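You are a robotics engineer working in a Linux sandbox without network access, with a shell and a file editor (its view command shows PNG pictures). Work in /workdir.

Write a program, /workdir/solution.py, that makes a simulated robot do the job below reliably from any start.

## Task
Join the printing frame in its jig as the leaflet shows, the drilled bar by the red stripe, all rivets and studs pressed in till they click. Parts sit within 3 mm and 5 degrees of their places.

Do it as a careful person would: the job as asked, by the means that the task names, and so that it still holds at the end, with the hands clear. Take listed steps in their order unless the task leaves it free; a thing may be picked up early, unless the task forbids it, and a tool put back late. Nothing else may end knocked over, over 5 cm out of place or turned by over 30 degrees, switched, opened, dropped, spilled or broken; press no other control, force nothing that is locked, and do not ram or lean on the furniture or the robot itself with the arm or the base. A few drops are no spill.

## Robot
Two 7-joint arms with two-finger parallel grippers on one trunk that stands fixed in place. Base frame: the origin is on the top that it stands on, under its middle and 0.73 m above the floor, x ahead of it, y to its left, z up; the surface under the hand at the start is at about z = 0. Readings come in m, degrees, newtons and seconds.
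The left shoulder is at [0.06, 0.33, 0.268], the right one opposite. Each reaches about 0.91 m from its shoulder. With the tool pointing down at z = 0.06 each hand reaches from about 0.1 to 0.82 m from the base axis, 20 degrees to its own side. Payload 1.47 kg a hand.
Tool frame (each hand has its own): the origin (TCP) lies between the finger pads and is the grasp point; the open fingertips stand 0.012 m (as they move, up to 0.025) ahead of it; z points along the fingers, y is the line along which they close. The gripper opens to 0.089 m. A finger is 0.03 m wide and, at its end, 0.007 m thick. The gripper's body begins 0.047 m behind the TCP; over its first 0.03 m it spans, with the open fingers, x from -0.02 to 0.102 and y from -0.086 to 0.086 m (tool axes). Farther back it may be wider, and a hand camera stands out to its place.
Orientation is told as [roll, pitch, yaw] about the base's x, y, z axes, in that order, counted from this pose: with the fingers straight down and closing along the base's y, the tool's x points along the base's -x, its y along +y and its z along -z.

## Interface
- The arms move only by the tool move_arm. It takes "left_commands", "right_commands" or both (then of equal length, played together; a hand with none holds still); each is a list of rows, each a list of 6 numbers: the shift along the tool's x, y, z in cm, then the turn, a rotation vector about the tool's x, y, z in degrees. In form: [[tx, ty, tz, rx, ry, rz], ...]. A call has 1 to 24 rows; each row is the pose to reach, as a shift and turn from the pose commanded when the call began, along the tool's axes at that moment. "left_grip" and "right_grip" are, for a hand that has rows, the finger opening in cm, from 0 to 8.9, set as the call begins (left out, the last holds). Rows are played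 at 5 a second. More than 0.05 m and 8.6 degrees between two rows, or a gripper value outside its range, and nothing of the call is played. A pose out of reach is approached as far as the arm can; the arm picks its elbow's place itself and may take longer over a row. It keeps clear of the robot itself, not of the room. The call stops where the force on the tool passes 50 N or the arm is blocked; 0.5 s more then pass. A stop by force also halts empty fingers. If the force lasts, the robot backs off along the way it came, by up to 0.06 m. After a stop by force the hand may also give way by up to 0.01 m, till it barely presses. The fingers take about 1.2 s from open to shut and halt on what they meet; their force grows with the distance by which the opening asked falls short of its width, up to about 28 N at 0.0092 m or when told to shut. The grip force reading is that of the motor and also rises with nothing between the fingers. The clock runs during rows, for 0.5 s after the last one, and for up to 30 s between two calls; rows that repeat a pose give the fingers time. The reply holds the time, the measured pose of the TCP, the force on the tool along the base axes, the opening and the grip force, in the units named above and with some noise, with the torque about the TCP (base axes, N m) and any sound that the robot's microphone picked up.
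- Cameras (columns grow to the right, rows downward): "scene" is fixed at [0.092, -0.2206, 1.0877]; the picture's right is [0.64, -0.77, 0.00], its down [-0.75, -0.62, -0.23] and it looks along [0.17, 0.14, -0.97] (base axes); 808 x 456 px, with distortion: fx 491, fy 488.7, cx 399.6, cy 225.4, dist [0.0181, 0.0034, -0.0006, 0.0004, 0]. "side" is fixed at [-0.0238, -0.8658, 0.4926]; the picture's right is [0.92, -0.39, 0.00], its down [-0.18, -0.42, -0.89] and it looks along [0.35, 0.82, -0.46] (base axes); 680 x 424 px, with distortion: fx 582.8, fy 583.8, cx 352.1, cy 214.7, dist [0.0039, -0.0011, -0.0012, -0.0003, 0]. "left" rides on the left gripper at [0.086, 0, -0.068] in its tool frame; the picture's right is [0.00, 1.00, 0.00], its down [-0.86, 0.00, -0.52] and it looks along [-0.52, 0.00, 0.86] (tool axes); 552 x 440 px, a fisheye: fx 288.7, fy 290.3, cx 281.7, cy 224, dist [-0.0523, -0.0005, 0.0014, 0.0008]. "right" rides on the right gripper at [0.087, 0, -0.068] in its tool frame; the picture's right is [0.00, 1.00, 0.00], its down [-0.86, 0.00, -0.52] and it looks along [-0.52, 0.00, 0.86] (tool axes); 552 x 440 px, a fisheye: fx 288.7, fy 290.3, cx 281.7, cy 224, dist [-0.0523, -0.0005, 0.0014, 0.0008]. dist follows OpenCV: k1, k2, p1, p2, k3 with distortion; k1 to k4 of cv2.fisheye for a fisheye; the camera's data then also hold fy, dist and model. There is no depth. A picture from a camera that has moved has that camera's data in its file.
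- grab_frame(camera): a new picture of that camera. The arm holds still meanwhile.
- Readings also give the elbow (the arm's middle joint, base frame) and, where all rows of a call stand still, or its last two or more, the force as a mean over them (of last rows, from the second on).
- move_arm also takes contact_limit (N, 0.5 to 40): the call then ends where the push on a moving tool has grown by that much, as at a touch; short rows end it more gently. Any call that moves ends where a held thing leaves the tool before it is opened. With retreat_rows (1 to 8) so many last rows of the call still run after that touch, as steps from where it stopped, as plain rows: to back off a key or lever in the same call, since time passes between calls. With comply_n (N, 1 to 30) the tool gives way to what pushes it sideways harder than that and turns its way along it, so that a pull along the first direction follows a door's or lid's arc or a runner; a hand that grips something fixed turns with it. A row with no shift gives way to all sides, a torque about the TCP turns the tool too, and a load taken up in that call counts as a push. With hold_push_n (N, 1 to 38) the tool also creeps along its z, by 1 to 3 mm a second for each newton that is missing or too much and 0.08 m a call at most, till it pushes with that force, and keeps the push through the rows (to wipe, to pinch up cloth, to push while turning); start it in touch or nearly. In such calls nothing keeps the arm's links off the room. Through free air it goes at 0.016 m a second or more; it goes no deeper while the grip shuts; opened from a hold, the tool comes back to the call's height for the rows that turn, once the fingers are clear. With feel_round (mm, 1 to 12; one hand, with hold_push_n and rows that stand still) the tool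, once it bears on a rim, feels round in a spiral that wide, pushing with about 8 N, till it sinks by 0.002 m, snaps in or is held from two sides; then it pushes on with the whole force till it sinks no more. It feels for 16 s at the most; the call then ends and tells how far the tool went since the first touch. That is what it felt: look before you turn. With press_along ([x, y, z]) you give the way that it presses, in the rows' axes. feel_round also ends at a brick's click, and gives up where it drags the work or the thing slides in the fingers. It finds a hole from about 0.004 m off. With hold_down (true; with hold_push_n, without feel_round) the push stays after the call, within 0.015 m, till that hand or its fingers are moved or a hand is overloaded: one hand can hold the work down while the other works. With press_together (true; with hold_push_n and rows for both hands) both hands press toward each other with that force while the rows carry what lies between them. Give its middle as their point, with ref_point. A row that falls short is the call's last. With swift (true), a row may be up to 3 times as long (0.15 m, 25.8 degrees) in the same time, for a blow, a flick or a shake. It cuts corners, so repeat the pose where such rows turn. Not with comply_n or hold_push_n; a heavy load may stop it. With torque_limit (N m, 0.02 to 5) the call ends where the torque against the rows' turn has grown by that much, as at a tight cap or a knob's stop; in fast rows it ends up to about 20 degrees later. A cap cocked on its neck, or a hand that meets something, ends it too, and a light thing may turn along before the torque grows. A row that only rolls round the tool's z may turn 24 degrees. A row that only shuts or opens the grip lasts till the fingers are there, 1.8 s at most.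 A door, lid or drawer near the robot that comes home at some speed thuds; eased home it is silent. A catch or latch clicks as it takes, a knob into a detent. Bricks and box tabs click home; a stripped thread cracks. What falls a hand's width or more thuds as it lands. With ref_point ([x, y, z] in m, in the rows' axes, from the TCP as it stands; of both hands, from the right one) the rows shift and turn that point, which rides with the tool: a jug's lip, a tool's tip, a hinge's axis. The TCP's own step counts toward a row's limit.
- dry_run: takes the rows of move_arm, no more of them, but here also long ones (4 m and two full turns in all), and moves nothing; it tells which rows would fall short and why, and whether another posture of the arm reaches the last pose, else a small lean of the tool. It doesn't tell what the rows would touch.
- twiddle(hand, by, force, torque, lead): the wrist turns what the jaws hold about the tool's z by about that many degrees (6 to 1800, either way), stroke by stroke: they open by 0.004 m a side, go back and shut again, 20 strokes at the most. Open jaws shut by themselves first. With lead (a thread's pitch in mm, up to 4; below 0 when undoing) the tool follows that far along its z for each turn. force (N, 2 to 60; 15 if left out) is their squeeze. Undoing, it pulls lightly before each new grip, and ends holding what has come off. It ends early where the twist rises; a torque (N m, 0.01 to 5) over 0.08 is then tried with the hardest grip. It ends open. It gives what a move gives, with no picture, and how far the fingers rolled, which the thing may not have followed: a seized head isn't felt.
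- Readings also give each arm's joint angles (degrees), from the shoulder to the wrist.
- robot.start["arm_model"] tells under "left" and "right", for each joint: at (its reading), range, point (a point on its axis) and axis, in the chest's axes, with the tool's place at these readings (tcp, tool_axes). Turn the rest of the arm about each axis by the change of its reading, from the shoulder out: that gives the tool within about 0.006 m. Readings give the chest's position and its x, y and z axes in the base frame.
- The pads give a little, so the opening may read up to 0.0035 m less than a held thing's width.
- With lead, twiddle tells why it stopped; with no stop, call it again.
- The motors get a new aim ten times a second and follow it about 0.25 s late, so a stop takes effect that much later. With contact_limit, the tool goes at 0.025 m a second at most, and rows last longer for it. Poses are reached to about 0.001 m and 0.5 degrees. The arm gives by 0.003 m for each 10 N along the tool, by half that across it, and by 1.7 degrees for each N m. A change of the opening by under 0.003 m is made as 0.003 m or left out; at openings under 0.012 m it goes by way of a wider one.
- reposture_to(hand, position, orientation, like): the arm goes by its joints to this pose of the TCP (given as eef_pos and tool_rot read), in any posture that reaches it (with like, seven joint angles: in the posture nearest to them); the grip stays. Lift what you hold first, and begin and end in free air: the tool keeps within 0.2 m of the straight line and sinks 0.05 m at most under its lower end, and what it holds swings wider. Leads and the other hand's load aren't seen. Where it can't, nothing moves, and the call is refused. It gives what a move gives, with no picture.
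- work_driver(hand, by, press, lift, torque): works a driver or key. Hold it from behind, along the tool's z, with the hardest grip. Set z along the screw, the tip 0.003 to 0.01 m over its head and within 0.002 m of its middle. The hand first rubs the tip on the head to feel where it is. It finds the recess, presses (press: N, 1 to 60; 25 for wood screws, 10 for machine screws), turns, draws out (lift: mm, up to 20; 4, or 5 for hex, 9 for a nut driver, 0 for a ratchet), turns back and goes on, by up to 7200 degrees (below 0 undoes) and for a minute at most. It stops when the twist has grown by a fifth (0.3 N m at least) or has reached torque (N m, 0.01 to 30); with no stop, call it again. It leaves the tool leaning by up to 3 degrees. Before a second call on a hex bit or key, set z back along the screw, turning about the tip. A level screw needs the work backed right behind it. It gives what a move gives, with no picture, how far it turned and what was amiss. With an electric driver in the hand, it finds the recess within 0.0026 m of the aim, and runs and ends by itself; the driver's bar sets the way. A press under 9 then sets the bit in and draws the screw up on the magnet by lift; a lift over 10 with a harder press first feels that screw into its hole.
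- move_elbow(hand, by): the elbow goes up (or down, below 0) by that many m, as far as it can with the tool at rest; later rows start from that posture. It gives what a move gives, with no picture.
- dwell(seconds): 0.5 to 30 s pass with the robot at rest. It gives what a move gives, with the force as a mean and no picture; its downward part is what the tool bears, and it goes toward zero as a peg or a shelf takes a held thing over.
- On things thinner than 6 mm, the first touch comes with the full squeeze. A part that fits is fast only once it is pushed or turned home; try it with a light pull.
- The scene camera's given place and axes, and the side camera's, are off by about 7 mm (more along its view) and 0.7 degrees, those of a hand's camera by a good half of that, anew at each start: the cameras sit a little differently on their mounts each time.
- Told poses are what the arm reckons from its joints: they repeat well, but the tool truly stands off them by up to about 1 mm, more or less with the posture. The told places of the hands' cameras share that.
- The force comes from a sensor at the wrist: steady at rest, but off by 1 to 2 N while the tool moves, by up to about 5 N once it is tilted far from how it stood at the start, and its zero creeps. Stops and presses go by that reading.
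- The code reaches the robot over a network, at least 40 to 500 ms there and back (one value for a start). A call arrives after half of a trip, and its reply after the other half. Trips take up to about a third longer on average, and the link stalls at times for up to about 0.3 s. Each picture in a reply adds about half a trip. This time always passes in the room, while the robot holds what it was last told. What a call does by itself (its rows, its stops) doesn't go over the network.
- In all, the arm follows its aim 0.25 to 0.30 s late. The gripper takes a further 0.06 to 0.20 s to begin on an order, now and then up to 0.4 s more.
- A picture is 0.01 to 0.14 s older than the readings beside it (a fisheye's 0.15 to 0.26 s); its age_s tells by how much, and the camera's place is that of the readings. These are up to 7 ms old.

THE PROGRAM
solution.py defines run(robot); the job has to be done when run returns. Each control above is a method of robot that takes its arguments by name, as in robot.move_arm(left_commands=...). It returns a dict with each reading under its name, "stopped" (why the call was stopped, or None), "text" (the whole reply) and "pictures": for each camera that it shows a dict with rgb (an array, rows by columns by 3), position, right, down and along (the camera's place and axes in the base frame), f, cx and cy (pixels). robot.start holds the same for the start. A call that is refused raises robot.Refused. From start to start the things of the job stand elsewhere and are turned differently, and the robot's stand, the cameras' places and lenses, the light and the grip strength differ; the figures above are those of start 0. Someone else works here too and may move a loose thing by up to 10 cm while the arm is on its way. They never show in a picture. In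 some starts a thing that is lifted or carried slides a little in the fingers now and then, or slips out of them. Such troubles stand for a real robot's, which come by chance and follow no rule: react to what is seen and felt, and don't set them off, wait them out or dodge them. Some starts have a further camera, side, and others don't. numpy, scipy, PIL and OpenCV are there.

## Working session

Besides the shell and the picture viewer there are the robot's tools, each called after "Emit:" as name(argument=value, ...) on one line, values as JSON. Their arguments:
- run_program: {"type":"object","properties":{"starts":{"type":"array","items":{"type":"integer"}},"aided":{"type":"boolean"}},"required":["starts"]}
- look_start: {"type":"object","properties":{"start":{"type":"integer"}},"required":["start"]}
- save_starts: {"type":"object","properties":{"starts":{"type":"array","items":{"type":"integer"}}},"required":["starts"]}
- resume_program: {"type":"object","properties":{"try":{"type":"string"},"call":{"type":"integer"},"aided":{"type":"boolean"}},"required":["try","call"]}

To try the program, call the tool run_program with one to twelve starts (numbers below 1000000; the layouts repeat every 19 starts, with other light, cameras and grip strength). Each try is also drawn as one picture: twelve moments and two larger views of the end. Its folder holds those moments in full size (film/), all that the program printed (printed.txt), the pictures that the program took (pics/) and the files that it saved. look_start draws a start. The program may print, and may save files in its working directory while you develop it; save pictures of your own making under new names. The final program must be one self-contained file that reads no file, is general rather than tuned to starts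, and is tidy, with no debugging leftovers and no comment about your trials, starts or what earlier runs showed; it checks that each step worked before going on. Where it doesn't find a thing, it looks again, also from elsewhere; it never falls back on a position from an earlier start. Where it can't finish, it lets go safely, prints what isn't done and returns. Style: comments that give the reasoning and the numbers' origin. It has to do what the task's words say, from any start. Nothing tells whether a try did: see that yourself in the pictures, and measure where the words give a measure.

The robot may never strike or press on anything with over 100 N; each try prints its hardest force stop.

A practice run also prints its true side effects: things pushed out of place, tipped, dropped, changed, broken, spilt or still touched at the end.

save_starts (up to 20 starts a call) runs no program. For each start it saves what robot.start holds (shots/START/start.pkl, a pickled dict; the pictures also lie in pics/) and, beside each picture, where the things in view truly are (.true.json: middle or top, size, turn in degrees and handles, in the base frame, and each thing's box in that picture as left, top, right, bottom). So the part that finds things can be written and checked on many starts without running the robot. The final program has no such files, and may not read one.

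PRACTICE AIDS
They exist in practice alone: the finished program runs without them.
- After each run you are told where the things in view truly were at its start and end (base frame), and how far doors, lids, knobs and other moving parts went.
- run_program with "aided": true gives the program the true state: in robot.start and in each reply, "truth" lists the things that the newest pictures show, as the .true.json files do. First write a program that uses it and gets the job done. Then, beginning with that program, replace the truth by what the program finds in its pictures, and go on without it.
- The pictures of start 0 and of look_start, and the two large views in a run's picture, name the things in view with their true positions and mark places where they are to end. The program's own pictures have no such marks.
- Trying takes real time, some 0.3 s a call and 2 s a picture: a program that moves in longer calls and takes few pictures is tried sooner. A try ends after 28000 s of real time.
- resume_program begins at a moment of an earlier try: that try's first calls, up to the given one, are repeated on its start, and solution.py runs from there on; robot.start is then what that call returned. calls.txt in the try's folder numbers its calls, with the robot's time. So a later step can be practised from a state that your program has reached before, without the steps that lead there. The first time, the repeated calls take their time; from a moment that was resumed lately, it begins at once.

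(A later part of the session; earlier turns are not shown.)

View /workdir/runs/010_start7/film.png

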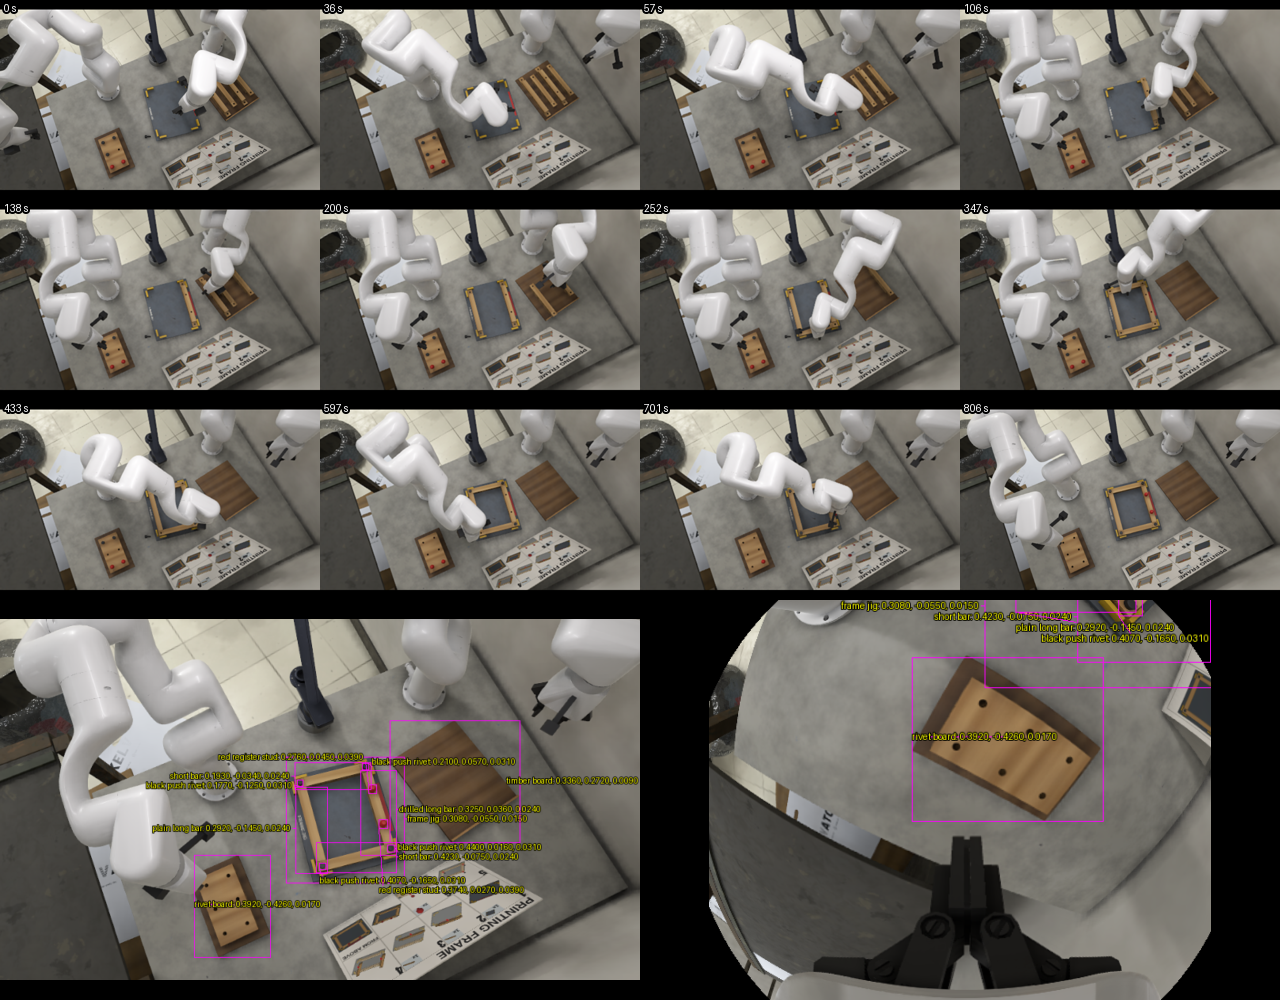

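```bash
cd /workdir && grep -v '^# [0-9]*   ' runs/010_start6/printed.txt | cut -c1-260 | sed -n 1,260p
```

```text
# 0 ===== drilled long bar 1 t=0
# 34 leaflet [ 1.30865e+02  5.10000e-01 -3.20000e-02 -9.00000e+01]
# 47 survey [0.32 0.28 0.02] [('plain bar', [291.2, 182.5, 20.2, 0.0, 0.1, 162.9]), ('short bar', [308.3, 238.0, 20.2, 0.1, 0.7, 162.9]), ('drilled bar', [299.9, 302.6, 20.2, 0.1, 0.2, 167.3]), ('short bar', [342.5, 349.3, 20.0, 0.1, -0.1, 162.9])]
# 47 take drilled bar [-38.0, 0.0, 21.0] [ 0. -0.  1.] opening 44.0 tool [-0.  0. -1.]
# 51 below [0.9 0.6 0.7] [-0.1, 0.1, -0.1] support 0.93
# 54 width 26.0 of 26.0
# 59 in hand [-0.3  0.  -1. ] [0.0, 0.0, -0.1] support 0.73
# 59 jig [-1.1, 0.0, 0.3, 0.3, -0.1, 0.1] support 0.85
# 62 in hand [-0.1 -0.   0.2] [0.1, -0.1, 0.0] support 0.77
# 62 jig [-1.3, -0.2, -0.0, 0.1, -0.0, 0.0] support 0.80
# 64 down [0.6, 0.6, -0.2, -0.2, -0.2, -0.0]
# 65 slid [0.2, 1.5, 0.2, -0.2, -0.1, 0.1]
# 70 jig [-1.0, -0.0, 0.1, 0.1, -0.1, 0.0] support 0.85
# 70 built drilled long bar [-0.7, 0.8, 0.0, 0.0, 0.0, 0.0] support 0.84
# 70 ===== plain long bar 1 t=132
# 70 take plain bar [-38.0, 0.0, 21.0] [ 0. -0.  1.] opening 44.0 tool [ 0. -0. -1.]
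# 74 below [0.7 1.1 0.3] [0.0, 0.2, -0.1] support 0.92
# 77 width 26.0 of 26.0
# 82 in hand [-0.4  0.  -0.6] [0.1, -0.2, -0.1] support 0.77
# 82 jig [-1.5, 0.4, 0.5, 0.2, -0.0, 0.2] support 0.85
# 85 in hand [ 0. -0.  0.] [0.1, 0.1, 0.0] support 0.82
# 85 jig [-1.1, 0.2, 1.0, 0.2, 0.2, 0.0] support 0.86
# 87 down [0.7, 0.3, -0.8, -0.2, -0.4, 0.0]
# 88 slid [0.1, -0.4, -0.5, -0.1, -0.3, 0.0]
# 93 jig [-1.2, 0.0, 0.4, 0.1, 0.0, 0.1] support 0.89
# 93 built plain long bar [-0.9, -0.9, -0.0, 0.0, -0.0, -0.1] support 0.82
# 93 ===== first short bar 1 t=170
# 93 take short bar [-13.0, 0.0, 21.0] [0. 0. 1.] opening 44.0 tool [-0.  0. -1.]
# 97 below [0.6 0.6 0.8] [0.0, 0.1, -0.0] support 0.94
# 100 width 26.0 of 26.0
# 105 in hand [ 0.2 -0.1 -1. ] [0.0, -0.3, -0.1] support 0.83
# 105 jig [-0.3, 0.1, 0.1, 0.2, -0.0, 0.1] support 0.88
# 108 in hand [-0.1  0.  -0.1] [0.0, 0.0, 0.0] support 0.65
# 108 jig [-0.4, 0.5, 0.8, 0.0, -0.0, 0.1] support 0.87
# 110 down [0.6, -1.1, -0.9, 0.1, -0.1, 0.1]
# 111 slid [0.1, 0.1, 0.8, 0.1, -0.1, 0.1]
# 116 jig [-0.2, 0.2, 0.2, 0.1, 0.0, 0.0] support 0.88
# 116 built first short bar [0.6, 0.4, -0.0, -0.0, -0.0, -0.0] support 0.90
# 116 ===== second short bar 1 t=208
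# 116 take short bar [-13.0, 0.0, 21.0] [0. 0. 1.] opening 44.0 tool [ 0. -0. -1.]
# 120 below [0.7 1.  0.6] [0.0, 0.2, -0.0] support 0.93
# 123 width 26.0 of 26.0
# 128 in hand [ 0.2 -0.1 -1.3] [0.0, -0.1, 0.1] support 0.76
# 128 jig [-0.2, 0.5, -0.0, -0.0, 0.0, 0.1] support 0.80
# 131 in hand [-0.2  0.   0.6] [0.0, -0.4, -0.1] support 0.69
# 131 jig [-0.2, 0.6, 1.2, 0.1, -0.1, 0.1] support 0.87
# 133 down [0.6, 0.5, -1.0, 0.1, -0.2, 0.1]
# 134 slid [-0.2, 0.6, 0.5, 0.1, 0.0, 0.1]
# 139 jig [0.1, 0.5, 0.5, -0.1, -0.1, 0.1] support 0.86
# 139 built second short bar [-0.2, 0.6, -0.0, 0.0, 0.0, -0.0] support 0.90
# 139 ===== first rivet 1 t=245
# 143 jig [-0.6, 1.0, 0.0, -0.0, -0.1, 0.0] support 0.87
# 145 shoved 8.573667279192984
# 149 jig [-0.3, 1.4, -0.5, -0.2, -0.0, -0.0] support 0.88
# 149 built plain long bar [-0.9, 1.1, -0.0, 0.0, -0.0, 0.0] support 0.91
# 162 survey [ 0.33 -0.34  0.02] [('stud', [474.6, -396.0, 32.1, -0.0, -0.0, 0.0]), ('rivet', [409.6, -395.5, 32.4, -0.0, -0.0, 0.0]), ('stud', [475.3, -335.9, 32.0, 0.0, -0.0, -0.0]), ('rivet', [345.0, -334.7, 32.5, -0.0, -0.0, 0.0]), ('rivet', [323.2, -246.9
# 171 board [0.0, 0.2, -0.8, 0.1, -0.2, -0.0] support 0.84
# 171 pin [409.6, -395.5, 32.4] -> [409.2, -395.3, 32.6] [-0. -0. -1.] [0.66 0.  ]
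# 171 take rivet [0.0, -0.0, 26.3] [-0. -0.  1.] opening 26.7 tool [-0. -0. -1.]
# 176 below [ 0.1 -0.3  0. ] [0.0, 0.0, -0.0] support 0.47
# 179 width 15.6 of 15.7
# 185 in hand [-0.2 -0.  -0.3] [0.0, -0.1, -0.0] support 0.30
# 185 jig [-0.2, -0.1, -0.3, -0.2, -0.0, 0.1] support 0.72
# 185 built drilled long bar [-0.8, 0.8, 0.0, 0.0, 0.0, -0.1] support 0.92
# 185 built first short bar [0.6, 0.6, -0.0, 0.0, 0.0, -0.2] support 0.89
# 185 hole [[-0.8, 0.6, -12.1], [-0.3, 0.6, -0.0]]
# 187 tip (0, 0) sunk 13.4 of 18.5
# 192 jig [-0.6, -0.0, -0.6, -0.1, 0.2, -0.0] support 0.74
# 192 built first rivet [-0.4, -0.1, 1.0, 0.1, -0.2, 0.0] support 0.49
# 196 jig [0.0, 0.3, 0.7, -0.1, 0.3, -0.0] support 0.80
# 196 built drilled long bar [-1.2, 0.8, 0.0, -0.0, 0.0, -0.1] support 0.71
# 196 built first short bar [0.6, 0.7, -0.0, 0.0, 0.0, 0.0] support 0.89
# 196 hole [[-1.2, 0.7, -12.1], [-0.7, 0.6, -0.0]]
# 198 touch [0.2 0.2 1.7]
# 199 pressed 20 True [0.9 0.4 0.4] [-8.1 -1.8 21.5]
# 200 ===== second rivet 1 t=351
# 209 board [-0.4, -0.3, 0.2, -0.2, 0.2, 0.0] support 0.87
# 209 pin [345.0, -334.7, 32.5] -> [344.8, -334.8, 32.8] [-0.  0. -1.] [0.66 0.  ]
# 209 take rivet [0.0, 0.0, 26.3] [ 0. -0.  1.] opening 26.7 tool [-0.  0. -1.]
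# 214 below [-0.1  0.   0. ] [0.0, -0.0, -0.0] support 0.56
# 217 width 15.6 of 15.7
# 223 in hand [ 1.2 -0.   0.5] [-0.0, -0.3, -0.0] support 0.32
# 223 jig [0.0, 0.4, 0.2, 0.3, -0.1, 0.1] support 0.75
# 223 built plain long bar [-0.3, 0.9, -0.0, -0.0, -0.0, -0.2] support 0.90
# 223 built second short bar [0.8, 0.4, -0.0, -0.0, 0.0, -0.1] support 0.89
# 223 hole [[-0.3, 1.2, -12.1], [-0.5, 0.8, -0.0]]
# 225 tip (0, 0) sunk 17.6 of 18.5
# 230 jig [-0.1, 0.3, 0.2, 0.1, -0.0, 0.1] support 0.77
# 230 built second rivet [-0.5, 0.4, 3.6, -0.2, -0.3, 0.0] support 0.51
# 234 jig [0.1, 0.5, 0.3, 0.4, -0.2, 0.1] support 0.78
# 234 built plain long bar [0.1, 0.9, -0.0, -0.0, -0.0, -0.1] support 0.88
# 234 built second short bar [0.4, 0.4, -0.0, -0.0, 0.0, -0.1] support 0.79
# 234 hole [[0.1, 1.2, -12.1], [-0.6, 0.4, -0.0]]
# 236 touch [0.2 0.5 2.5]
# 237 pressed 20 False [0.4 1.8 1.8] [-4.1 -5.9 19.5]
# 238 pressed 38 True [0.1 1.6 0.6] [ -8.2 -13.9  38.2]
# 239 ===== third rivet 1 t=411
# 248 board [-0.4, 0.1, 0.1, -0.0, 0.1, -0.0] support 0.83
# 248 pin [323.2, -246.9, 6.8] -> [323.1, -247.2, 6.9] [-0.45 -0.87 -0.2 ] [0.84 0.85]
# 248 take rivet [-7.6, -0.0, 24.1] [-0.91  0.    0.41] opening 26.7 tool [-0.1  -0.19 -0.98]
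# 253 below [-0.2 -0.1  0.1] [-0.0, 0.0, 0.1] support 0.74
# 256 width 15.6 of 15.7
# 263 in hand [-0.7  0.1 -0.4] [0.0, 0.3, 0.0] support 0.39
# 263 jig [0.7, 0.9, -0.3, -0.1, -0.1, -0.0] support 0.63
# 263 built drilled long bar [-0.9, 0.6, 0.0, -0.0, 0.0, -0.1] support 0.77
# 263 built second short bar [0.5, 1.3, -0.0, -0.0, -0.0, 0.3] support 0.68
# 263 hole [[-0.9, 0.8, -12.1], [-1.7, 0.5, -0.0]]
# 265 tip (0, 0) sunk 12.6 of 12.1
# 270 jig [0.5, 0.9, 0.0, -0.1, -0.0, 0.0] support 0.67
# 270 built third rivet [-0.0, 0.1, 1.7, -0.0, -0.1, -0.0] support 0.27
# 275 jig [0.6, 0.1, 0.0, -0.1, -0.1, -0.1] support 0.85
# 275 built drilled long bar [-0.8, 0.6, 0.0, -0.0, 0.0, -0.1] support 0.86
# 275 built second short bar [0.6, 0.8, -0.0, -0.0, -0.0, 0.2] support 0.80
# 275 hole [[-0.8, 0.7, -12.1], [-1.1, 0.6, -0.0]]
# 277 touch [ 0. -0.  2.]
# 278 pressed 20 True [0.1 0.4 0.7] [-7.3 -7.6 19.1]
# 279 ===== fourth rivet 1 t=479
# 288 board [1.0, -0.0, -0.1, 0.1, -0.3, 0.0] support 0.83
# 288 pin [339.6, -450.9, 6.8] -> [339.7, -450.6, 7.1] [ 0.8  -0.57 -0.2 ] [0.83 0.84]
# 288 take rivet [8.7, -5.4, 19.2] [-0.2   0.96  0.2 ] opening 40.4 tool [ 0. -0. -1.]
# 293 below [-0.1  0.1  0.1] [0.0, 0.0, 0.1] support 0.79
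# 296 width 32.0 of 29.4
fourth rivet: the fingers missed the rivet
# 297 TROUBLE the fingers missed the rivet
# 297 ===== fourth rivet 2 t=511
# 307 look over drilled long bar [-0.0, 0.0, -0.0, 0.0, 0.0, -0.0] support 0.90
# 307 look over plain long bar [0.7, 0.1, -0.0, 0.0, -0.0, 0.1] support 0.89
# 307 look over first short bar [-0.3, 0.4, -0.0, -0.0, -0.0, 0.0] support 0.79
# 307 look over second short bar [-0.1, 0.2, -0.0, -0.0, 0.0, -0.2] support 0.80
# 307 look over first rivet [-0.4, 0.6, -0.2, -0.3, -0.1, 0.0] support 0.52
# 307 look over second rivet [-0.8, 0.6, -0.3, -0.3, -0.5, -0.0] support 0.50
# 307 look over third rivet [-0.6, 0.4, 0.8, -0.1, -0.3, -0.0] support 0.51
# 319 survey [ 0.34 -0.45  0.02] [('stud', [474.6, -396.0, 32.1, -0.0, -0.0, 0.0]), ('stud', [475.3, -335.9, 32.0, 0.0, -0.0, -0.0]), ('stud', [474.8, -395.8, 31.6, 0.0, -0.0, -0.0]), ('stud', [475.3, -335.6, 31.4, 0.0, 0.0, 0.0]), ('rivet', [339.8, -450.6, 6.
# 328 board [0.6, 0.1, -0.6, -0.1, -0.0, 0.0] support 0.84
# 328 pin [339.8, -450.6, 6.5] -> [339.7, -450.5, 7.2] [ 0.8  -0.56 -0.2 ] [0.76 0.84]
# 328 take rivet [8.7, -5.4, 19.2] [-0.2   0.96  0.2 ] opening 40.4 tool [ 0. -0. -1.]
# 333 below [-0.1  0.1  0.1] [0.0, 0.0, 0.0] support 0.84
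# 336 width 32.0 of 29.4
fourth rivet: the fingers missed the rivet
# 337 TROUBLE the fingers missed the rivet
# 337 ===== fourth rivet 3 t=582
# 347 look over drilled long bar [-0.1, 0.0, -0.0, 0.0, -0.0, 0.0] support 0.90
# 347 look over plain long bar [1.4, 0.0, -0.0, 0.0, -0.0, 0.0] support 0.88
# 347 look over first short bar [-0.1, 0.1, -0.0, -0.0, -0.0, 0.0] support 0.80
# 347 look over second short bar [-0.2, -0.0, -0.0, 0.0, -0.0, 0.0] support 0.81
# 347 look over first rivet [-0.1, -0.0, 0.2, 0.0, -0.1, -0.0] support 0.52
# 347 look over second rivet [0.1, -0.1, 0.2, 0.1, 0.1, -0.0] support 0.48
# 347 look over third rivet [-0.0, 0.1, -0.2, -0.1, 0.1, 0.0] support 0.55
# 359 survey [ 0.34 -0.45  0.02] [('stud', [474.6, -396.0, 32.1, -0.0, -0.0, 0.0]), ('stud', [475.3, -335.9, 32.0, 0.0, -0.0, -0.0]), ('stud', [474.8, -395.8, 31.6, 0.0, -0.0, -0.0]), ('stud', [475.3, -335.6, 31.4, 0.0, 0.0, 0.0]), ('stud', [474.5, -395.5, 32.
# 368 board [0.0, -0.3, -0.6, -0.1, -0.1, -0.0] support 0.86
# 368 pin [340.2, -450.6, 6.7] -> [340.5, -450.8, 7.2] [ 0.81 -0.55 -0.2 ] [0.8  0.86]
# 368 take rivet [-8.7, 5.4, 19.2] [ 0.2  -0.96  0.2 ] opening 40.4 tool [ 0. -0. -1.]
# 373 below [0.1 0.2 0.1] [-0.0, -0.0, -0.0] support 0.77
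# 376 width 32.0 of 29.4
fourth rivet: the fingers missed the rivet
# 377 TROUBLE the fingers missed the rivet
# 377 ===== fourth rivet 4 t=654
# 387 look over drilled long bar [0.1, -0.1, -0.0, -0.0, -0.0, 0.0] support 0.85
# 387 look over plain long bar [6.7, -0.1, -0.0, 0.0, -0.0, 0.1] support 0.76
# 387 look over first short bar [0.1, -0.2, -0.0, 0.0, -0.0, -0.0] support 0.77
# 387 look over second short bar [-0.1, 0.0, -0.0, -0.0, 0.0, -0.0] support 0.78
# 387 look over first rivet [0.3, -0.2, -0.2, 0.1, 0.2, 0.0] support 0.52
# 387 look over second rivet [-0.0, -0.1, -0.1, 0.0, -0.0, -0.0] support 0.52
# 387 look over third rivet [-0.1, -0.2, -0.2, 0.1, -0.1, -0.0] support 0.51
# 399 survey [ 0.34 -0.45  0.02] [('stud', [474.6, -396.0, 32.1, -0.0, -0.0, 0.0]), ('stud', [475.3, -335.9, 32.0, 0.0, -0.0, -0.0]), ('stud', [474.8, -395.8, 31.6, 0.0, -0.0, -0.0]), ('stud', [475.3, -335.6, 31.4, 0.0, 0.0, 0.0]), ('stud', [474.5, -395.5, 32.
# 408 board [0.3, 0.2, -0.6, -0.2, -0.1, 0.0] support 0.84
# 408 pin [341.4, -451.1, 6.4] -> [341.3, -451.1, 7.2] [ 0.82 -0.54 -0.2 ] [0.82 0.84]
# 408 take rivet [9.6, -5.5, 19.1] [-0.1   0.97  0.2 ] opening 40.9 tool [ 0. -0. -1.]
# 413 below [-0.   0.2  0.1] [0.0, 0.0, 0.1] support 0.80
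# 416 width 32.0 of 29.9
# 418 lay down [340.0, -540.0, 7.7] [ 0.98 -0.   -0.21] fall 0.0 tool [-0.01  0.02 -1.  ]
# 423 at -0.7087668739758045
# 426 ===== fourth rivet 5 t=739
# 435 pin [339.6, -540.0, 7.0] -> [340.4, -539.6, 7.1] [ 0.98  0.   -0.21] [0.86 0.85]
# 435 take rivet [-7.6, 0.0, 24.1] [-0.91  0.    0.41] opening 26.7 tool [ 0.21  0.   -0.98]
# 440 below [ 0.  -0.   0.1] [0.0, -0.0, 0.0] support 0.74
# 443 width 15.6 of 15.7
# 452 in hand [-0.3 -0.  -0.2] [-0.0, -0.0, -0.0] support 0.35
# 452 jig [-0.3, -0.1, 0.4, 0.0, -0.1, 0.1] support 0.76
# 452 built plain long bar [8.9, 0.9, -0.0, -0.0, -0.0, -0.0] support 0.89
# 452 built first short bar [0.5, 0.7, -0.0, 0.0, 0.0, 0.1] support 0.64
# 452 hole [[8.9, 0.9, -12.1], [-0.6, 0.5, -0.0]]
# 454 tip (0, 0) sunk 0.7 of 12.4
# 457 tip (2.4, 0) sunk 0.7 of 12.4
# 460 tip (-2.4, 0) sunk 0.8 of 12.4
# 463 tip (0, 2) sunk 0.7 of 12.4
# 466 tip (0, -2) sunk 0.7 of 12.4
# 469 tip (4.8, 0) sunk 0.8 of 12.4
# 472 tip (-4.8, 0) sunk 0.8 of 12.4
# 475 tip (7.2, 0) sunk 0.7 of 12.4
# 478 tip (-7.2, 0) sunk 0.7 of 12.4
fourth rivet: the fourth rivet doesn't find its hole
# 479 TROUBLE the fourth rivet doesn't find its hole
# 479 ===== fourth rivet 6 t=817
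# 489 look over drilled long bar [-0.1, 0.1, -0.0, -0.0, -0.0, 0.0] support 0.87
# 489 look over plain long bar [0.0, 0.2, -0.0, 0.0, -0.0, 0.0] support 0.84
# 489 look over first short bar [-0.4, 0.2, -0.0, 0.0, -0.0, -0.2] support 0.78
# 489 look over second short bar [-0.0, 0.1, -0.0, -0.0, 0.0, -0.1] support 0.76
# 489 look over first rivet [-0.1, 0.2, -0.4, -0.1, 0.0, 0.0] support 0.54
# 489 look over second rivet [-0.2, 0.1, -0.1, -0.1, -0.1, 0.0] support 0.47
# 489 look over third rivet [-0.0, 0.1, -0.1, -0.1, 0.0, 0.0] support 0.50
# 494 in hand [ 0.  -0.  -0.1] [-0.0, -0.2, -0.0] support 0.38
# 494 jig [-0.4, -0.3, 0.2, 0.0, -0.1, 0.1] support 0.75
# 494 built plain long bar [8.8, 1.0, -0.0, -0.0, -0.0, -0.0] support 0.88
# 494 built first short bar [0.5, 0.7, -0.0, 0.0, 0.0, -0.0] support 0.66
# 494 hole [[8.8, 1.0, -12.1], [-0.8, 0.6, -0.0]]
# 496 tip (0, 0) sunk 0.5 of 12.6
# 499 tip (2.4, 0) sunk 0.6 of 12.6
# 502 tip (-2.4, 0) sunk 0.5 of 12.6
# 505 tip (0, 2) sunk 0.4 of 12.6
# 508 tip (0, -2) sunk 0.6 of 12.6
# 511 tip (4.8, 0) sunk 0.7 of 12.6
# 514 tip (-4.8, 0) sunk 0.5 of 12.6
# 517 tip (7.2, 0) sunk 0.7 of 12.6
# 520 tip (-7.2, 0) sunk 0.6 of 12.6
fourth rivet: the fourth rivet doesn't find its hole
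# 521 TROUBLE the fourth rivet doesn't find its hole
# 521 ===== fourth rivet 7 t=880
# 531 look over drilled long bar [-0.0, 0.1, -0.0, -0.0, -0.0, 0.0] support 0.77
# 531 look over plain long bar [-0.3, -0.0, -0.0, 0.0, -0.0, 0.1] support 0.83
# 531 look over first short bar [-0.4, 0.1, -0.0, 0.0, -0.0, -0.1] support 0.79
# 531 look over second short bar [0.1, -0.1, -0.0, 0.0, -0.0, 0.0] support 0.79
# 531 look over first rivet [-0.1, 0.1, 0.4, -0.0, -0.0, -0.0] support 0.53
# 531 look over second rivet [0.1, 0.1, 0.6, -0.0, 0.1, 0.0] support 0.48
# 531 look over third rivet [-0.0, 0.1, -0.0, -0.1, 0.0, 0.0] support 0.53
# 531 lay down [370.0, 180.0, 7.7] [-0.49  0.85 -0.21] fall 0.0 tool [-0.1   0.18 -0.98]
# 534 at 8.65725206084066
# 537 ===== fourth rivet 8 t=911
# 542 jig [-0.9, 0.9, 0.2, -0.1, -0.1, -0.0] support 0.85
# 544 shoved 6.080094668109048
# 548 jig [-0.7, 1.0, -0.0, -0.2, -0.1, -0.0] support 0.87
# 548 built plain long bar [8.4, 1.1, -0.0, -0.0, -0.0, 0.0] support 0.79
# 557 pin [370.3, 180.0, 16.3] -> [370.5, 180.9, 16.4] [-0.49  0.84 -0.22] [0.68 0.62]
# 557 take rivet [-9.1, -0.0, 21.1] [-0.91 -0.    0.41] opening 26.7 tool [-0.1   0.17 -0.98]
# 562 below [ 1.2 -0.1 -0. ] [0.0, -0.0, -0.2] support 0.55
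# 565 width 15.6 of 15.7
# 573 in hand [-2.5 -0.1 -1.2] [-0.0, 0.3, -0.0] support 0.39
# 573 jig [0.0, 2.1, -0.2, 0.0, -0.0, -0.1] support 0.66
# 573 built plain long bar [7.7, 1.1, -0.0, -0.0, -0.0, -0.0] support 0.51
# 573 built first short bar [0.6, 1.2, -0.0, 0.0, 0.0, -0.2] support 0.57
# 573 hole [[7.7, 1.0, -12.1], [-1.5, 0.6, -0.0]]
# 575 tip (0, 0) sunk 2.6 of 12.9
# 578 tip (2.4, 0) sunk 2.4 of 12.9
# 581 tip (-2.4, 0) sunk 2.4 of 12.9
# 584 tip (0, 2) sunk 3.4 of 12.9
# 587 tip (0, -2) sunk 2.6 of 12.9
# 590 tip (4.8, 0) sunk 2.3 of 12.9
# 593 tip (-4.8, 0) sunk 2.6 of 12.9
# 596 tip (7.2, 0) sunk 2.6 of 12.9
# 599 tip (-7.2, 0) sunk 2.5 of 12.9
fourth rivet: the fourth rivet doesn't find its hole
# 600 TROUBLE the fourth rivet doesn't find its hole
# 600 ===== fourth rivet 9 t=1019
fourth rivet: the rivet has slipped out of the fingers
# 608 TROUBLE the rivet has slipped out of the fingers
# 608 ===== fourth rivet 10 t=1032
# 617 look over drilled long bar [0.1, 0.0, 0.0, 0.0, 0.0, -0.0] support 0.86
# 617 look over plain long bar [3.5, -0.7, -0.0, -0.0, 0.0, -0.0] support 0.69
# 617 look over first short bar [0.1, -1.0, -0.0, -0.0, 0.0, 0.6] support 0.78
# 617 look over second short bar [0.3, -0.2, -0.0, 0.0, -0.0, 0.2] support 0.70
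```

```bash
cd /workdir && sed -n '/\[596 /,$p' runs/010_start6/trace.txt | cut -c1-250 | head -120
```

```text
  [596 move l t=1013/930 p=[274.4, -177.9, 73.3] r=[-0.4, 65.6, 32.4] F=[0.0, -0.5, 0.3] w=15.6/28 q=[18, 47, 34, 102, 46, 62, -133] {'contact_limit': 3} stopped in row 12 (left hand): touch] err=[-0.4, -0.6, 0.0, -0.1, -0.1, -0.0]
  # tip (7.2, 0) sunk 2.6 of 12.9
  [597 move l t=1014/931 p=[274.8, -177.8, 80.4] r=[-0.5, 65.5, 32.4] F=[0.2, -0.6, -0.7] w=15.6/28 q=[18, 46, 34, 102, 46, 63, -132] {'contact_limit': 8} ] err=[0.0, -0.5, 0.5, -0.0, -0.2, 0.1]
  [598 move l t=1015/932 p=[286.5, -169.9, 80.0] r=[-0.5, 65.6, 32.4] F=[0.1, -0.6, -0.9] w=15.6/28 q=[17, 47, 34, 102, 45, 64, -133] {'contact_limit': 8} ] err=[-0.4, -0.4, 0.1, -0.1, -0.1, 0.1]
  [599 move l t=1018/936 p=[286.5, -170.0, 73.4] r=[-0.4, 65.6, 32.4] F=[-0.1, -0.6, -0.1] w=15.6/28 q=[17, 48, 33, 101, 44, 64, -133] {'contact_limit': 3} stopped in row 12 (left hand): touch] err=[-0.4, -0.5, 0.0, -0.1, -0.1, -0.0]
  # tip (-7.2, 0) sunk 2.5 of 12.9
  [600 move l t=1019/937 p=[286.3, -170.0, 80.1] r=[-0.5, 65.5, 32.4] F=[0.1, -0.5, -1.1] w=15.6/28 q=[17, 47, 34, 102, 45, 64, -132] {'contact_limit': 8} ] err=[-0.6, -0.5, 0.2, -0.0, -0.2, 0.1]
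  # TROUBLE the fourth rivet doesn't find its hole
  # ===== fourth rivet 9 t=1019
  [601 move l t=1022/940 p=[286.1, -169.8, 120.3] r=[-0.4, 65.6, 32.4] F=[0.3, -0.7, -0.9] w=15.6/28 q=[15, 42, 35, 103, 45, 67, -130] {'contact_limit': 30} ] err=[-0.8, -0.3, 0.2, -0.1, -0.1, -0.0]
  [602 repo l t=1024/942 p=[345.3, -65.4, 210.8] r=[-0.3, 4.9, 15.0] F=[0.3, -0.1, 0.2] w=15.6/27 q=[36, 6, 16, 113, 3, 63, -114] dq=2  ]
  [603 dwel r t=1025/943 p=[329.7, -439.8, 260.1] r=[0.0, -0.1, -59.8] F=[0.8, -0.4, -0.6] w=23.6/0 q=[-17, -37, -4, 144, -3, 73, -140] {'seconds': 0.5} ]
  [604 picture 114 left]
  [605 repo l t=1028/946 p=[367.9, -70.2, 211.0] r=[-0.1, 4.9, 135.0] F=[0.4, -0.3, 0.1] w=15.6/28 q=[40, 4, 13, 116, -2, 55, 9] dq=0  ]
  [606 dwel r t=1029/947 p=[329.7, -439.8, 260.1] r=[0.0, -0.1, -59.8] F=[0.7, -0.6, -0.6] w=23.6/0 q=[-17, -37, -4, 144, -3, 73, -140] {'seconds': 0.5} ]
  [607 picture 115 left]
  [608 repo l t=1032/950 p=[363.7, -58.2, 209.7] r=[0.2, 5.0, -153.4] F=[0.2, -0.1, 0.2] w=0.0/23 q=[42, 5, 12, 115, -7, 60, 84] dq=48  heard: thud | stopped (left hand): the held thing left the tool; the commanded pose is now the measured one]
  # TROUBLE the rivet has slipped out of the fingers
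  # ===== fourth rivet 10 t=1032
  [609 repo l t=1033/952 p=[371.4, -61.6, 211.3] r=[0.2, 5.0, 176.1] F=[0.2, -0.4, 0.1] w=0.0/23 q=[40, 4, 13, 116, -6, 57, 52] dq=3  ]
  [610 dwel r t=1034/953 p=[329.7, -439.8, 260.1] r=[0.0, -0.1, -59.8] F=[0.8, -0.7, -0.5] w=23.6/0 q=[-17, -37, -4, 144, -3, 73, -140] {'seconds': 0.5} ]
  [611 picture 116 left]
  [612 repo l t=1038/956 p=[351.2, -72.8, 211.3] r=[-0.1, 5.0, 55.9] F=[0.1, -0.3, 0.0] w=0.0/23 q=[34, 5, 19, 115, 4, 59, -73] dq=5  ]
  [613 dwel r t=1039/957 p=[329.7, -439.8, 260.1] r=[0.0, -0.1, -59.8] F=[0.6, -0.6, -0.7] w=23.6/0 q=[-17, -37, -4, 144, -3, 73, -140] {'seconds': 0.5} ]
  [614 picture 117 left]
  [615 repo l t=1044/961 p=[358.1, -48.8, 210.8] r=[-0.1, 5.1, -94.0] F=[-0.3, -0.4, -0.1] w=0.0/23 q=[34, 7, 20, 112, -6, 66, 143] dq=0  ]
  [616 dwel r t=1045/962 p=[329.7, -439.8, 260.1] r=[0.0, -0.1, -59.8] F=[0.7, -0.5, -0.6] w=23.6/0 q=[-17, -37, -4, 144, -3, 73, -140] {'seconds': 0.5} ]
  [617 picture 118 left]
  # look over drilled long bar [0.1, 0.0, 0.0, 0.0, 0.0, -0.0] support 0.86
  # look over plain long bar [3.5, -0.7, -0.0, -0.0, 0.0, -0.0] support 0.69
  # look over first short bar [0.1, -1.0, -0.0, -0.0, 0.0, 0.6] support 0.78
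  # look over second short bar [0.3, -0.2, -0.0, 0.0, -0.0, 0.2] support 0.70
  # look over first rivet [0.2, -0.2, 0.4, 0.2, 0.0, -0.0] support 0.43
  # look over second rivet [0.3, -0.2, 0.0, 0.1, 0.2, 0.0] support 0.50
  # look over third rivet [0.1, -0.2, 0.1, 0.1, 0.0, -0.0] support 0.50
  [618 move l t=1049/967 p=[358.5, -48.4, 210.9] r=[-0.1, 5.0, -94.0] F=[0.0, -0.3, 0.1] w=40.0/0 q=[34, 6, 20, 112, -6, 66, 142] {'left_grip': 4.0} ] err=[0.2, -0.3, 0.2, 0.0, 0.1, 0.0]
  [619 repo l t=1050/969 p=[266.7, -33.6, 114.6] r=[0.0, 0.1, -90.1] F=[0.2, -0.4, -0.2] w=40.0/0 q=[38, 0, 23, 137, 0, 43, 151] dq=18  ]
  [620 dwel r t=1051/970 p=[329.7, -439.8, 260.1] r=[0.0, -0.1, -59.8] F=[0.7, -0.5, -0.8] w=23.6/0 q=[-17, -37, -4, 144, -3, 73, -140] {'seconds': 0.5} ]
  [621 picture 119 left]
  # jig [-0.3, -0.6, 0.7, 0.1, 0.1, -0.1] support 0.88
  [622 move l t=1057/974 p=[266.0, -33.6, 45.5] r=[-0.1, 0.2, -90.1] F=[0.1, -0.2, 0.1] w=40.0/0 q=[38, 11, 22, 140, -8, 31, 156] {'contact_limit': 4} ] err=[0.1, -0.5, -0.0, 0.1, 0.2, -0.1]
  [623 move l t=1062/979 p=[274.8, -33.2, 45.2] r=[-0.1, 0.2, -90.0] F=[-1.3, 0.1, 0.4] w=40.4/1 q=[38, 11, 21, 139, -8, 31, 155] {'contact_limit': 3} stopped in row 19 (left hand): touch] err=[0.0, -0.1, -0.3, 0.1, 0.2, 0.0]
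  # shoved 8.86212481442698
  [624 move l t=1062/981 p=[269.0, -32.9, 45.4] r=[0.0, 0.1, -90.0] F=[0.0, -0.2, 0.0] w=40.0/0 q=[38, 11, 21, 139, -8, 31, 156]  ] err=[0.2, 0.2, -0.1, 0.0, 0.1, 0.0]
  [625 move l t=1064/981 p=[268.4, -32.4, 115.8] r=[0.0, 0.1, -90.1] F=[0.1, 0.3, -0.2] w=40.0/0 q=[37, 0, 23, 137, 0, 43, 150]  ] err=[-0.4, 0.7, 0.3, 0.0, 0.1, -0.1]
  [626 dwel r t=1064/982 p=[329.7, -439.8, 260.1] r=[0.0, -0.1, -59.8] F=[0.7, -0.8, -0.6] w=23.6/0 q=[-16, -37, -4, 144, -3, 73, -140] {'seconds': 0.5} ]
  [627 picture 120 left]
  # jig [-0.2, -0.6, 0.9, 0.2, 0.1, -0.1] support 0.87
  # built plain long bar [9.8, 1.1, -0.0, -0.0, -0.0, -0.1] support 0.72
  [628 repo l t=1070/986 p=[330.6, 439.7, 260.3] r=[-0.1, 0.2, 119.9] F=[0.3, -0.2, 0.3] w=40.0/0 q=[-50, -40, 22, 144, 14, 75, -97] dq=2  ]
  [629 repo r t=1075/989 p=[393.5, -55.7, 246.8] r=[0.1, 0.0, -170.9] F=[0.9, -0.7, -0.4] w=23.6/0 q=[21, -8, 18, 122, 3, 66, 28] dq=3  ]
  [630 dwel r t=1076/989 p=[393.7, -55.9, 246.7] r=[0.1, 0.0, -170.9] F=[0.8, -0.8, -0.3] w=23.6/0 q=[21, -8, 18, 122, 3, 66, 28] {'seconds': 0.5} ]
  [631 picture 121 right]
  [632 repo r t=1079/992 p=[341.4, -99.4, 246.6] r=[-0.2, 0.0, 69.2] F=[0.7, -0.8, -0.3] w=23.6/0 q=[28, -22, 10, 135, 4, 66, 147] dq=1  ]
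  [633 dwel r t=1080/993 p=[341.6, -99.3, 246.7] r=[-0.2, 0.0, 69.3] F=[0.8, -0.8, -0.1] w=23.6/0 q=[28, -22, 10, 135, 4, 66, 147] {'seconds': 0.5} ]
  [634 picture 122 right]
  [635 repo r t=1086/997 p=[330.2, -31.3, 246.4] r=[0.1, -0.2, -50.9] F=[0.9, -0.8, -0.5] w=23.6/0 q=[36, -14, 11, 128, 3, 65, -84] dq=2  ]
  [636 dwel r t=1086/997 p=[330.2, -31.4, 246.4] r=[0.1, -0.2, -51.0] F=[0.7, -0.6, -0.7] w=23.6/0 q=[36, -14, 11, 128, 3, 65, -83] {'seconds': 0.5} ]
  [637 picture 123 right]
  [638 repo r t=1089/999 p=[369.6, -25.4, 246.5] r=[-0.1, 0.0, -110.9] F=[0.7, -0.6, -0.9] w=23.6/0 q=[29, -8, 14, 122, 2, 66, -26] dq=6  ]
  [639 dwel r t=1090/1000 p=[369.5, -25.4, 246.4] r=[-0.1, 0.0, -110.9] F=[0.6, -0.6, -1.0] w=23.6/0 q=[29, -8, 14, 122, 2, 66, -26] {'seconds': 0.5} ]
  [640 picture 124 right]
  #   pin [ 427. -155.   20.] [-0.61  0.79 -0.08] 0.76 [0.16 0.52] [424.2, -152.4, 16.4] [-0.61  0.79  0.1 ]
  #   pin [ 417. -143.   16.] [0.62 0.76 0.2 ] 0.74 [0.7  0.54] [421.3, -136.7, 19.1] [0.68 0.73 0.03]
  #   pin [ 289. -153.   16.] [ 0.86 -0.48 -0.18] 0.7 [0.27 0.2 ] [294.1, -155.9, 13.4] [ 0.88 -0.43 -0.19]
  #   pin [ 291. -157.   16.] [-0.3   0.94 -0.17] 0.7 [0.23 0.09] [289.0, -151.4, 13.6] [-0.3   0.95 -0.06]
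  #   pin [ 423. -157.   16.] [0.31 0.9  0.29] 0.7 [0.23 0.27] [425.4, -151.0, 15.0] [0.19 0.88 0.43]
  #   pin [ 431. -131.   16.] [-0.83 -0.54 -0.1 ] 0.68 [0.33 0.61] [429.2, -131.0, 19.0] [-0.91 -0.42 -0.04]
  #   pin [ 429. -151.   22.] [-0.42  0.37  0.83] 0.71 [0.27 0.33] [426.0, -147.9, 22.2] [-0.31  0.37  0.87]
  #   pin [ 431. -153.   16.] [-0.93 -0.35  0.06] 0.71 [0.29 0.21] [426.1, -153.7, 15.2] [-0.95 -0.3  -0.03]
  #   pin [ 433. -155.   16.] [-0.42  0.37  0.83] 0.7 [0.4  0.32] [427.8, -150.9, 18.1] [-0.34  0.35  0.87]
  #   pin [ 289. -153.   16.] [ 0.86 -0.48 -0.18] 0.7 [0.27 0.2 ] [294.1, -155.9, 13.4] [ 0.88 -0.43 -0.19]
  #   pin [ 427. -155.   18.] [0.17 0.82 0.55] 0.7 [0.29 0.05] [428.2, -149.2, 18.0] [0.24 0.84 0.48]
  #   pin [ 291. -157.   16.] [-0.3   0.94 -0.17] 0.7 [0.23 0.09] [289.0, -151.4, 13.6] [-0.3   0.95 -0.06]
  # survey [ 0.36 -0.06  0.02] [('stud', [474.6, -396.0, 32.1, -0.0, -0.0, 0.0]), ('stud', [475.3, -335.9, 32.0, 0.0, -0.0, -0.0]), ('stud', [474.8, -395.8, 31.6, 0.0, -0.0, -0.0]), ('stud', [475.3, -335.6, 31.4, 0.0, 0.0, 0.0]), ('stud', [474.5, -39
  [641 repo r t=1100/1014 p=[421.9, -141.7, 117.7] r=[0.1, -12.0, 98.7] F=[0.5, -0.7, -0.7] w=23.6/0 q=[14, -3, 9, 142, 19, 40, 90] dq=5  ]
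  [642 dwel r t=1102/1015 p=[422.0, -141.3, 118.0] r=[0.0, -12.0, 98.9] F=[0.6, -0.8, -0.6] w=23.6/0 q=[14, -3, 9, 142, 19, 40, 90] {'seconds': 0.5} ]
  [643 picture 125 right]
  [644 repo r t=1105/1018 p=[422.7, -132.3, 118.3] r=[0.1, -12.1, -110.9] F=[0.1, -1.1, -0.6] w=23.6/0 q=[29, 5, 3, 129, -9, 56, -31] dq=3  ]
  [645 dwel r t=1106/1019 p=[422.9, -132.1, 118.6] r=[0.1, -12.0, -111.0] F=[0.6, -0.9, -0.7] w=23.6/0 q=[29, 5, 3, 129, -9, 56, -31] {'seconds': 0.5} ]
  [646 picture 126 right]
  [647 repo r t=1108/1021 p=[416.7, -135.4, 118.3] r=[0.1, -12.1, -21.1] F=[0.5, -1.3, -0.5] w=23.6/0 q=[28, -6, 3, 146, -17, 34, -114] dq=1  ]
  [648 dwel r t=1110/1021 p=[416.7, -135.5, 118.1] r=[0.1, -12.0, -21.2] F=[0.5, -1.3, -0.7] w=23.6/0 q=[28, -6, 3, 146, -17, 34, -114] {'seconds': 0.5} ]
  [649 picture 127 right]
  #   pin [ 428. -150.   16.] [-0.93 -0.35  0.06] 0.76 [0.14 0.16] [423.1, -151.9, 15.4] [-0.92 -0.39  0.04]
  #   pin [ 428. -156.   16.] [-0.63  0.44 -0.64] 0.73 [0.15 0.  ] [424.0, -153.1, 12.8] [-0.72  0.3  -0.63]
  #   pin [ 426. -152.   18.] [-0.09 -0.69 -0.72] 0.72 [0.13 0.  ] [426.6, -156.3, 13.8] [-0.05 -0.76 -0.65]
  #   pin [ 426. -158.   16.] [-0.61  0.79 -0.08] 0.69 [0.19 0.21] [423.5, -154.0, 12.9] [-0.65  0.75  0.13]
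  #   pin [ 416. -156.   18.] [ 0.78  0.55 -0.3 ] 0.69 [0.09 0.14] [420.3, -151.3, 15.7] [ 0.75  0.59 -0.3 ]
  #   pin [ 428. -152.   16.] [-0.42  0.37  0.83] 0.68 [0.13 0.28] [426.9, -150.7, 17.8] [-0.44  0.42  0.79]
  # TROUBLE a rivet isn't where it was
  # ===== fourth rivet 11 t=1110
  [650 repo r t=1114/1027 p=[363.6, -47.8, 210.2] r=[0.0, 4.9, -113.1] F=[0.6, -0.7, -0.4] w=23.6/0 q=[32, -13, 10, 134, 5, 54, -29] dq=1  ]
  [651 dwel r t=1115/1027 p=[363.6, -47.9, 210.0] r=[0.0, 4.9, -113.0] F=[0.6, -0.7, -0.4] w=23.6/0 q=[32, -13, 10, 134, 5, 54, -29] {'seconds': 0.5} ]
  [652 picture 128 right]
  [653 repo r t=1118/1030 p=[345.4, -61.2, 210.2] r=[-0.1, 4.9, 7.1] F=[0.8, -1.1, -0.7] w=23.6/0 q=[33, -11, 8, 130, 5, 64, -148] dq=2  ]
  [654 dwel r t=1119/1031 p=[345.4, -61.3, 210.2] r=[-0.1, 4.9, 7.0] F=[0.8, -1.1, -0.7] w=23.6/0 q=[33, -11, 8, 130, 5, 64, -148] {'seconds': 0.5} ]
  [655 picture 129 right]
  [656 repo r t=1125/1035 p=[366.5, -71.0, 210.6] r=[0.1, 4.8, 127.2] F=[0.5, -1.2, -0.9] w=23.6/0 q=[26, -12, 15, 132, -2, 60, 95] dq=1  ]
  [657 dwel r t=1126/1036 p=[366.4, -71.0, 210.6] r=[0.1, 4.8, 127.3] F=[0.7, -1.2, -0.8] w=23.6/0 q=[26, -12, 15, 132, -2, 60, 95] {'seconds': 0.5} ]
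  [658 picture 130 right]
  # look over drilled long bar [0.0, 0.1, -0.0, 0.0, 0.0, -0.1] support 0.80
  # look over plain long bar [-0.0, -0.1, -0.0, 0.0, -0.0, 0.0] support 0.84
  # look over first short bar [-0.3, 0.3, -0.0, -0.0, 0.0, 0.0] support 0.86
  # look over second short bar [-0.3, 0.1, -0.0, -0.0, 0.0, -0.1] support 0.71
  # look over first rivet [-0.1, 0.4, -0.5, -0.2, 0.0, 0.0] support 0.57
  # look over second rivet [-0.2, 0.2, -0.2, -0.1, -0.1, -0.0] support 0.40
  # look over third rivet [-0.1, 0.3, -0.2, -0.2, 0.0, 0.0] support 0.51
  [659 repo r t=1130/1041 p=[434.2, -172.6, 246.5] r=[-0.1, -0.1, 110.3] F=[0.4, -0.9, -0.5] w=23.6/0 q=[17, -13, 5, 128, 1, 65, 91] dq=1  ]
  [660 dwel r t=1131/1042 p=[434.2, -172.7, 246.5] r=[-0.1, -0.1, 110.3] F=[0.6, -0.9, -0.4] w=23.6/0 q=[17, -13, 5, 128, 1, 65, 91] {'seconds': 0.5} ]
  [661 picture 131 right]
  [662 repo r t=1135/1045 p=[446.7, -106.7, 246.2] r=[-0.1, 0.1, -130.1] F=[0.8, -0.7, -0.7] w=23.6/0 q=[22, -5, 7, 120, 1, 66, -20] dq=6  ]
  [663 dwel r t=1136/1046 p=[446.7, -106.6, 246.1] r=[-0.1, 0.1, -130.1] F=[0.7, -0.8, -0.7] w=23.6/0 q=[22, -5, 7, 120, 1, 66, -20] {'seconds': 0.5} ]
  [664 picture 132 right]
  [665 repo r t=1140/1049 p=[382.7, -130.1, 246.5] r=[0.2, -0.1, -10.1] F=[0.3, -0.7, -0.5] w=23.6/0 q=[24, -18, 7, 132, 2, 66, -140] dq=3  ]
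  [666 dwel r t=1141/1049 p=[382.9, -130.0, 246.5] r=[0.2, -0.1, -10.2] F=[0.4, -0.7, -0.5] w=23.6/0 q=[24, -18, 7, 132, 2, 66, -140] {'seconds': 0.5} ]
  [667 picture 133 right]
  [668 repo r t=1143/1051 p=[407.7, -100.2, 245.8] r=[-0.1, -0.1, -69.8] F=[0.5, -0.8, -0.6] w=23.6/0 q=[22, -11, 11, 125, 2, 66, -78] dq=2  ]
  [669 dwel r t=1144/1052 p=[407.6, -100.4, 245.9] r=[-0.1, -0.1, -69.7] F=[0.7, -0.9, -0.7] w=23.6/0 q=[22, -11, 11, 125, 2, 65, -79] {'seconds': 0.5} ]
  [670 picture 134 right]
```

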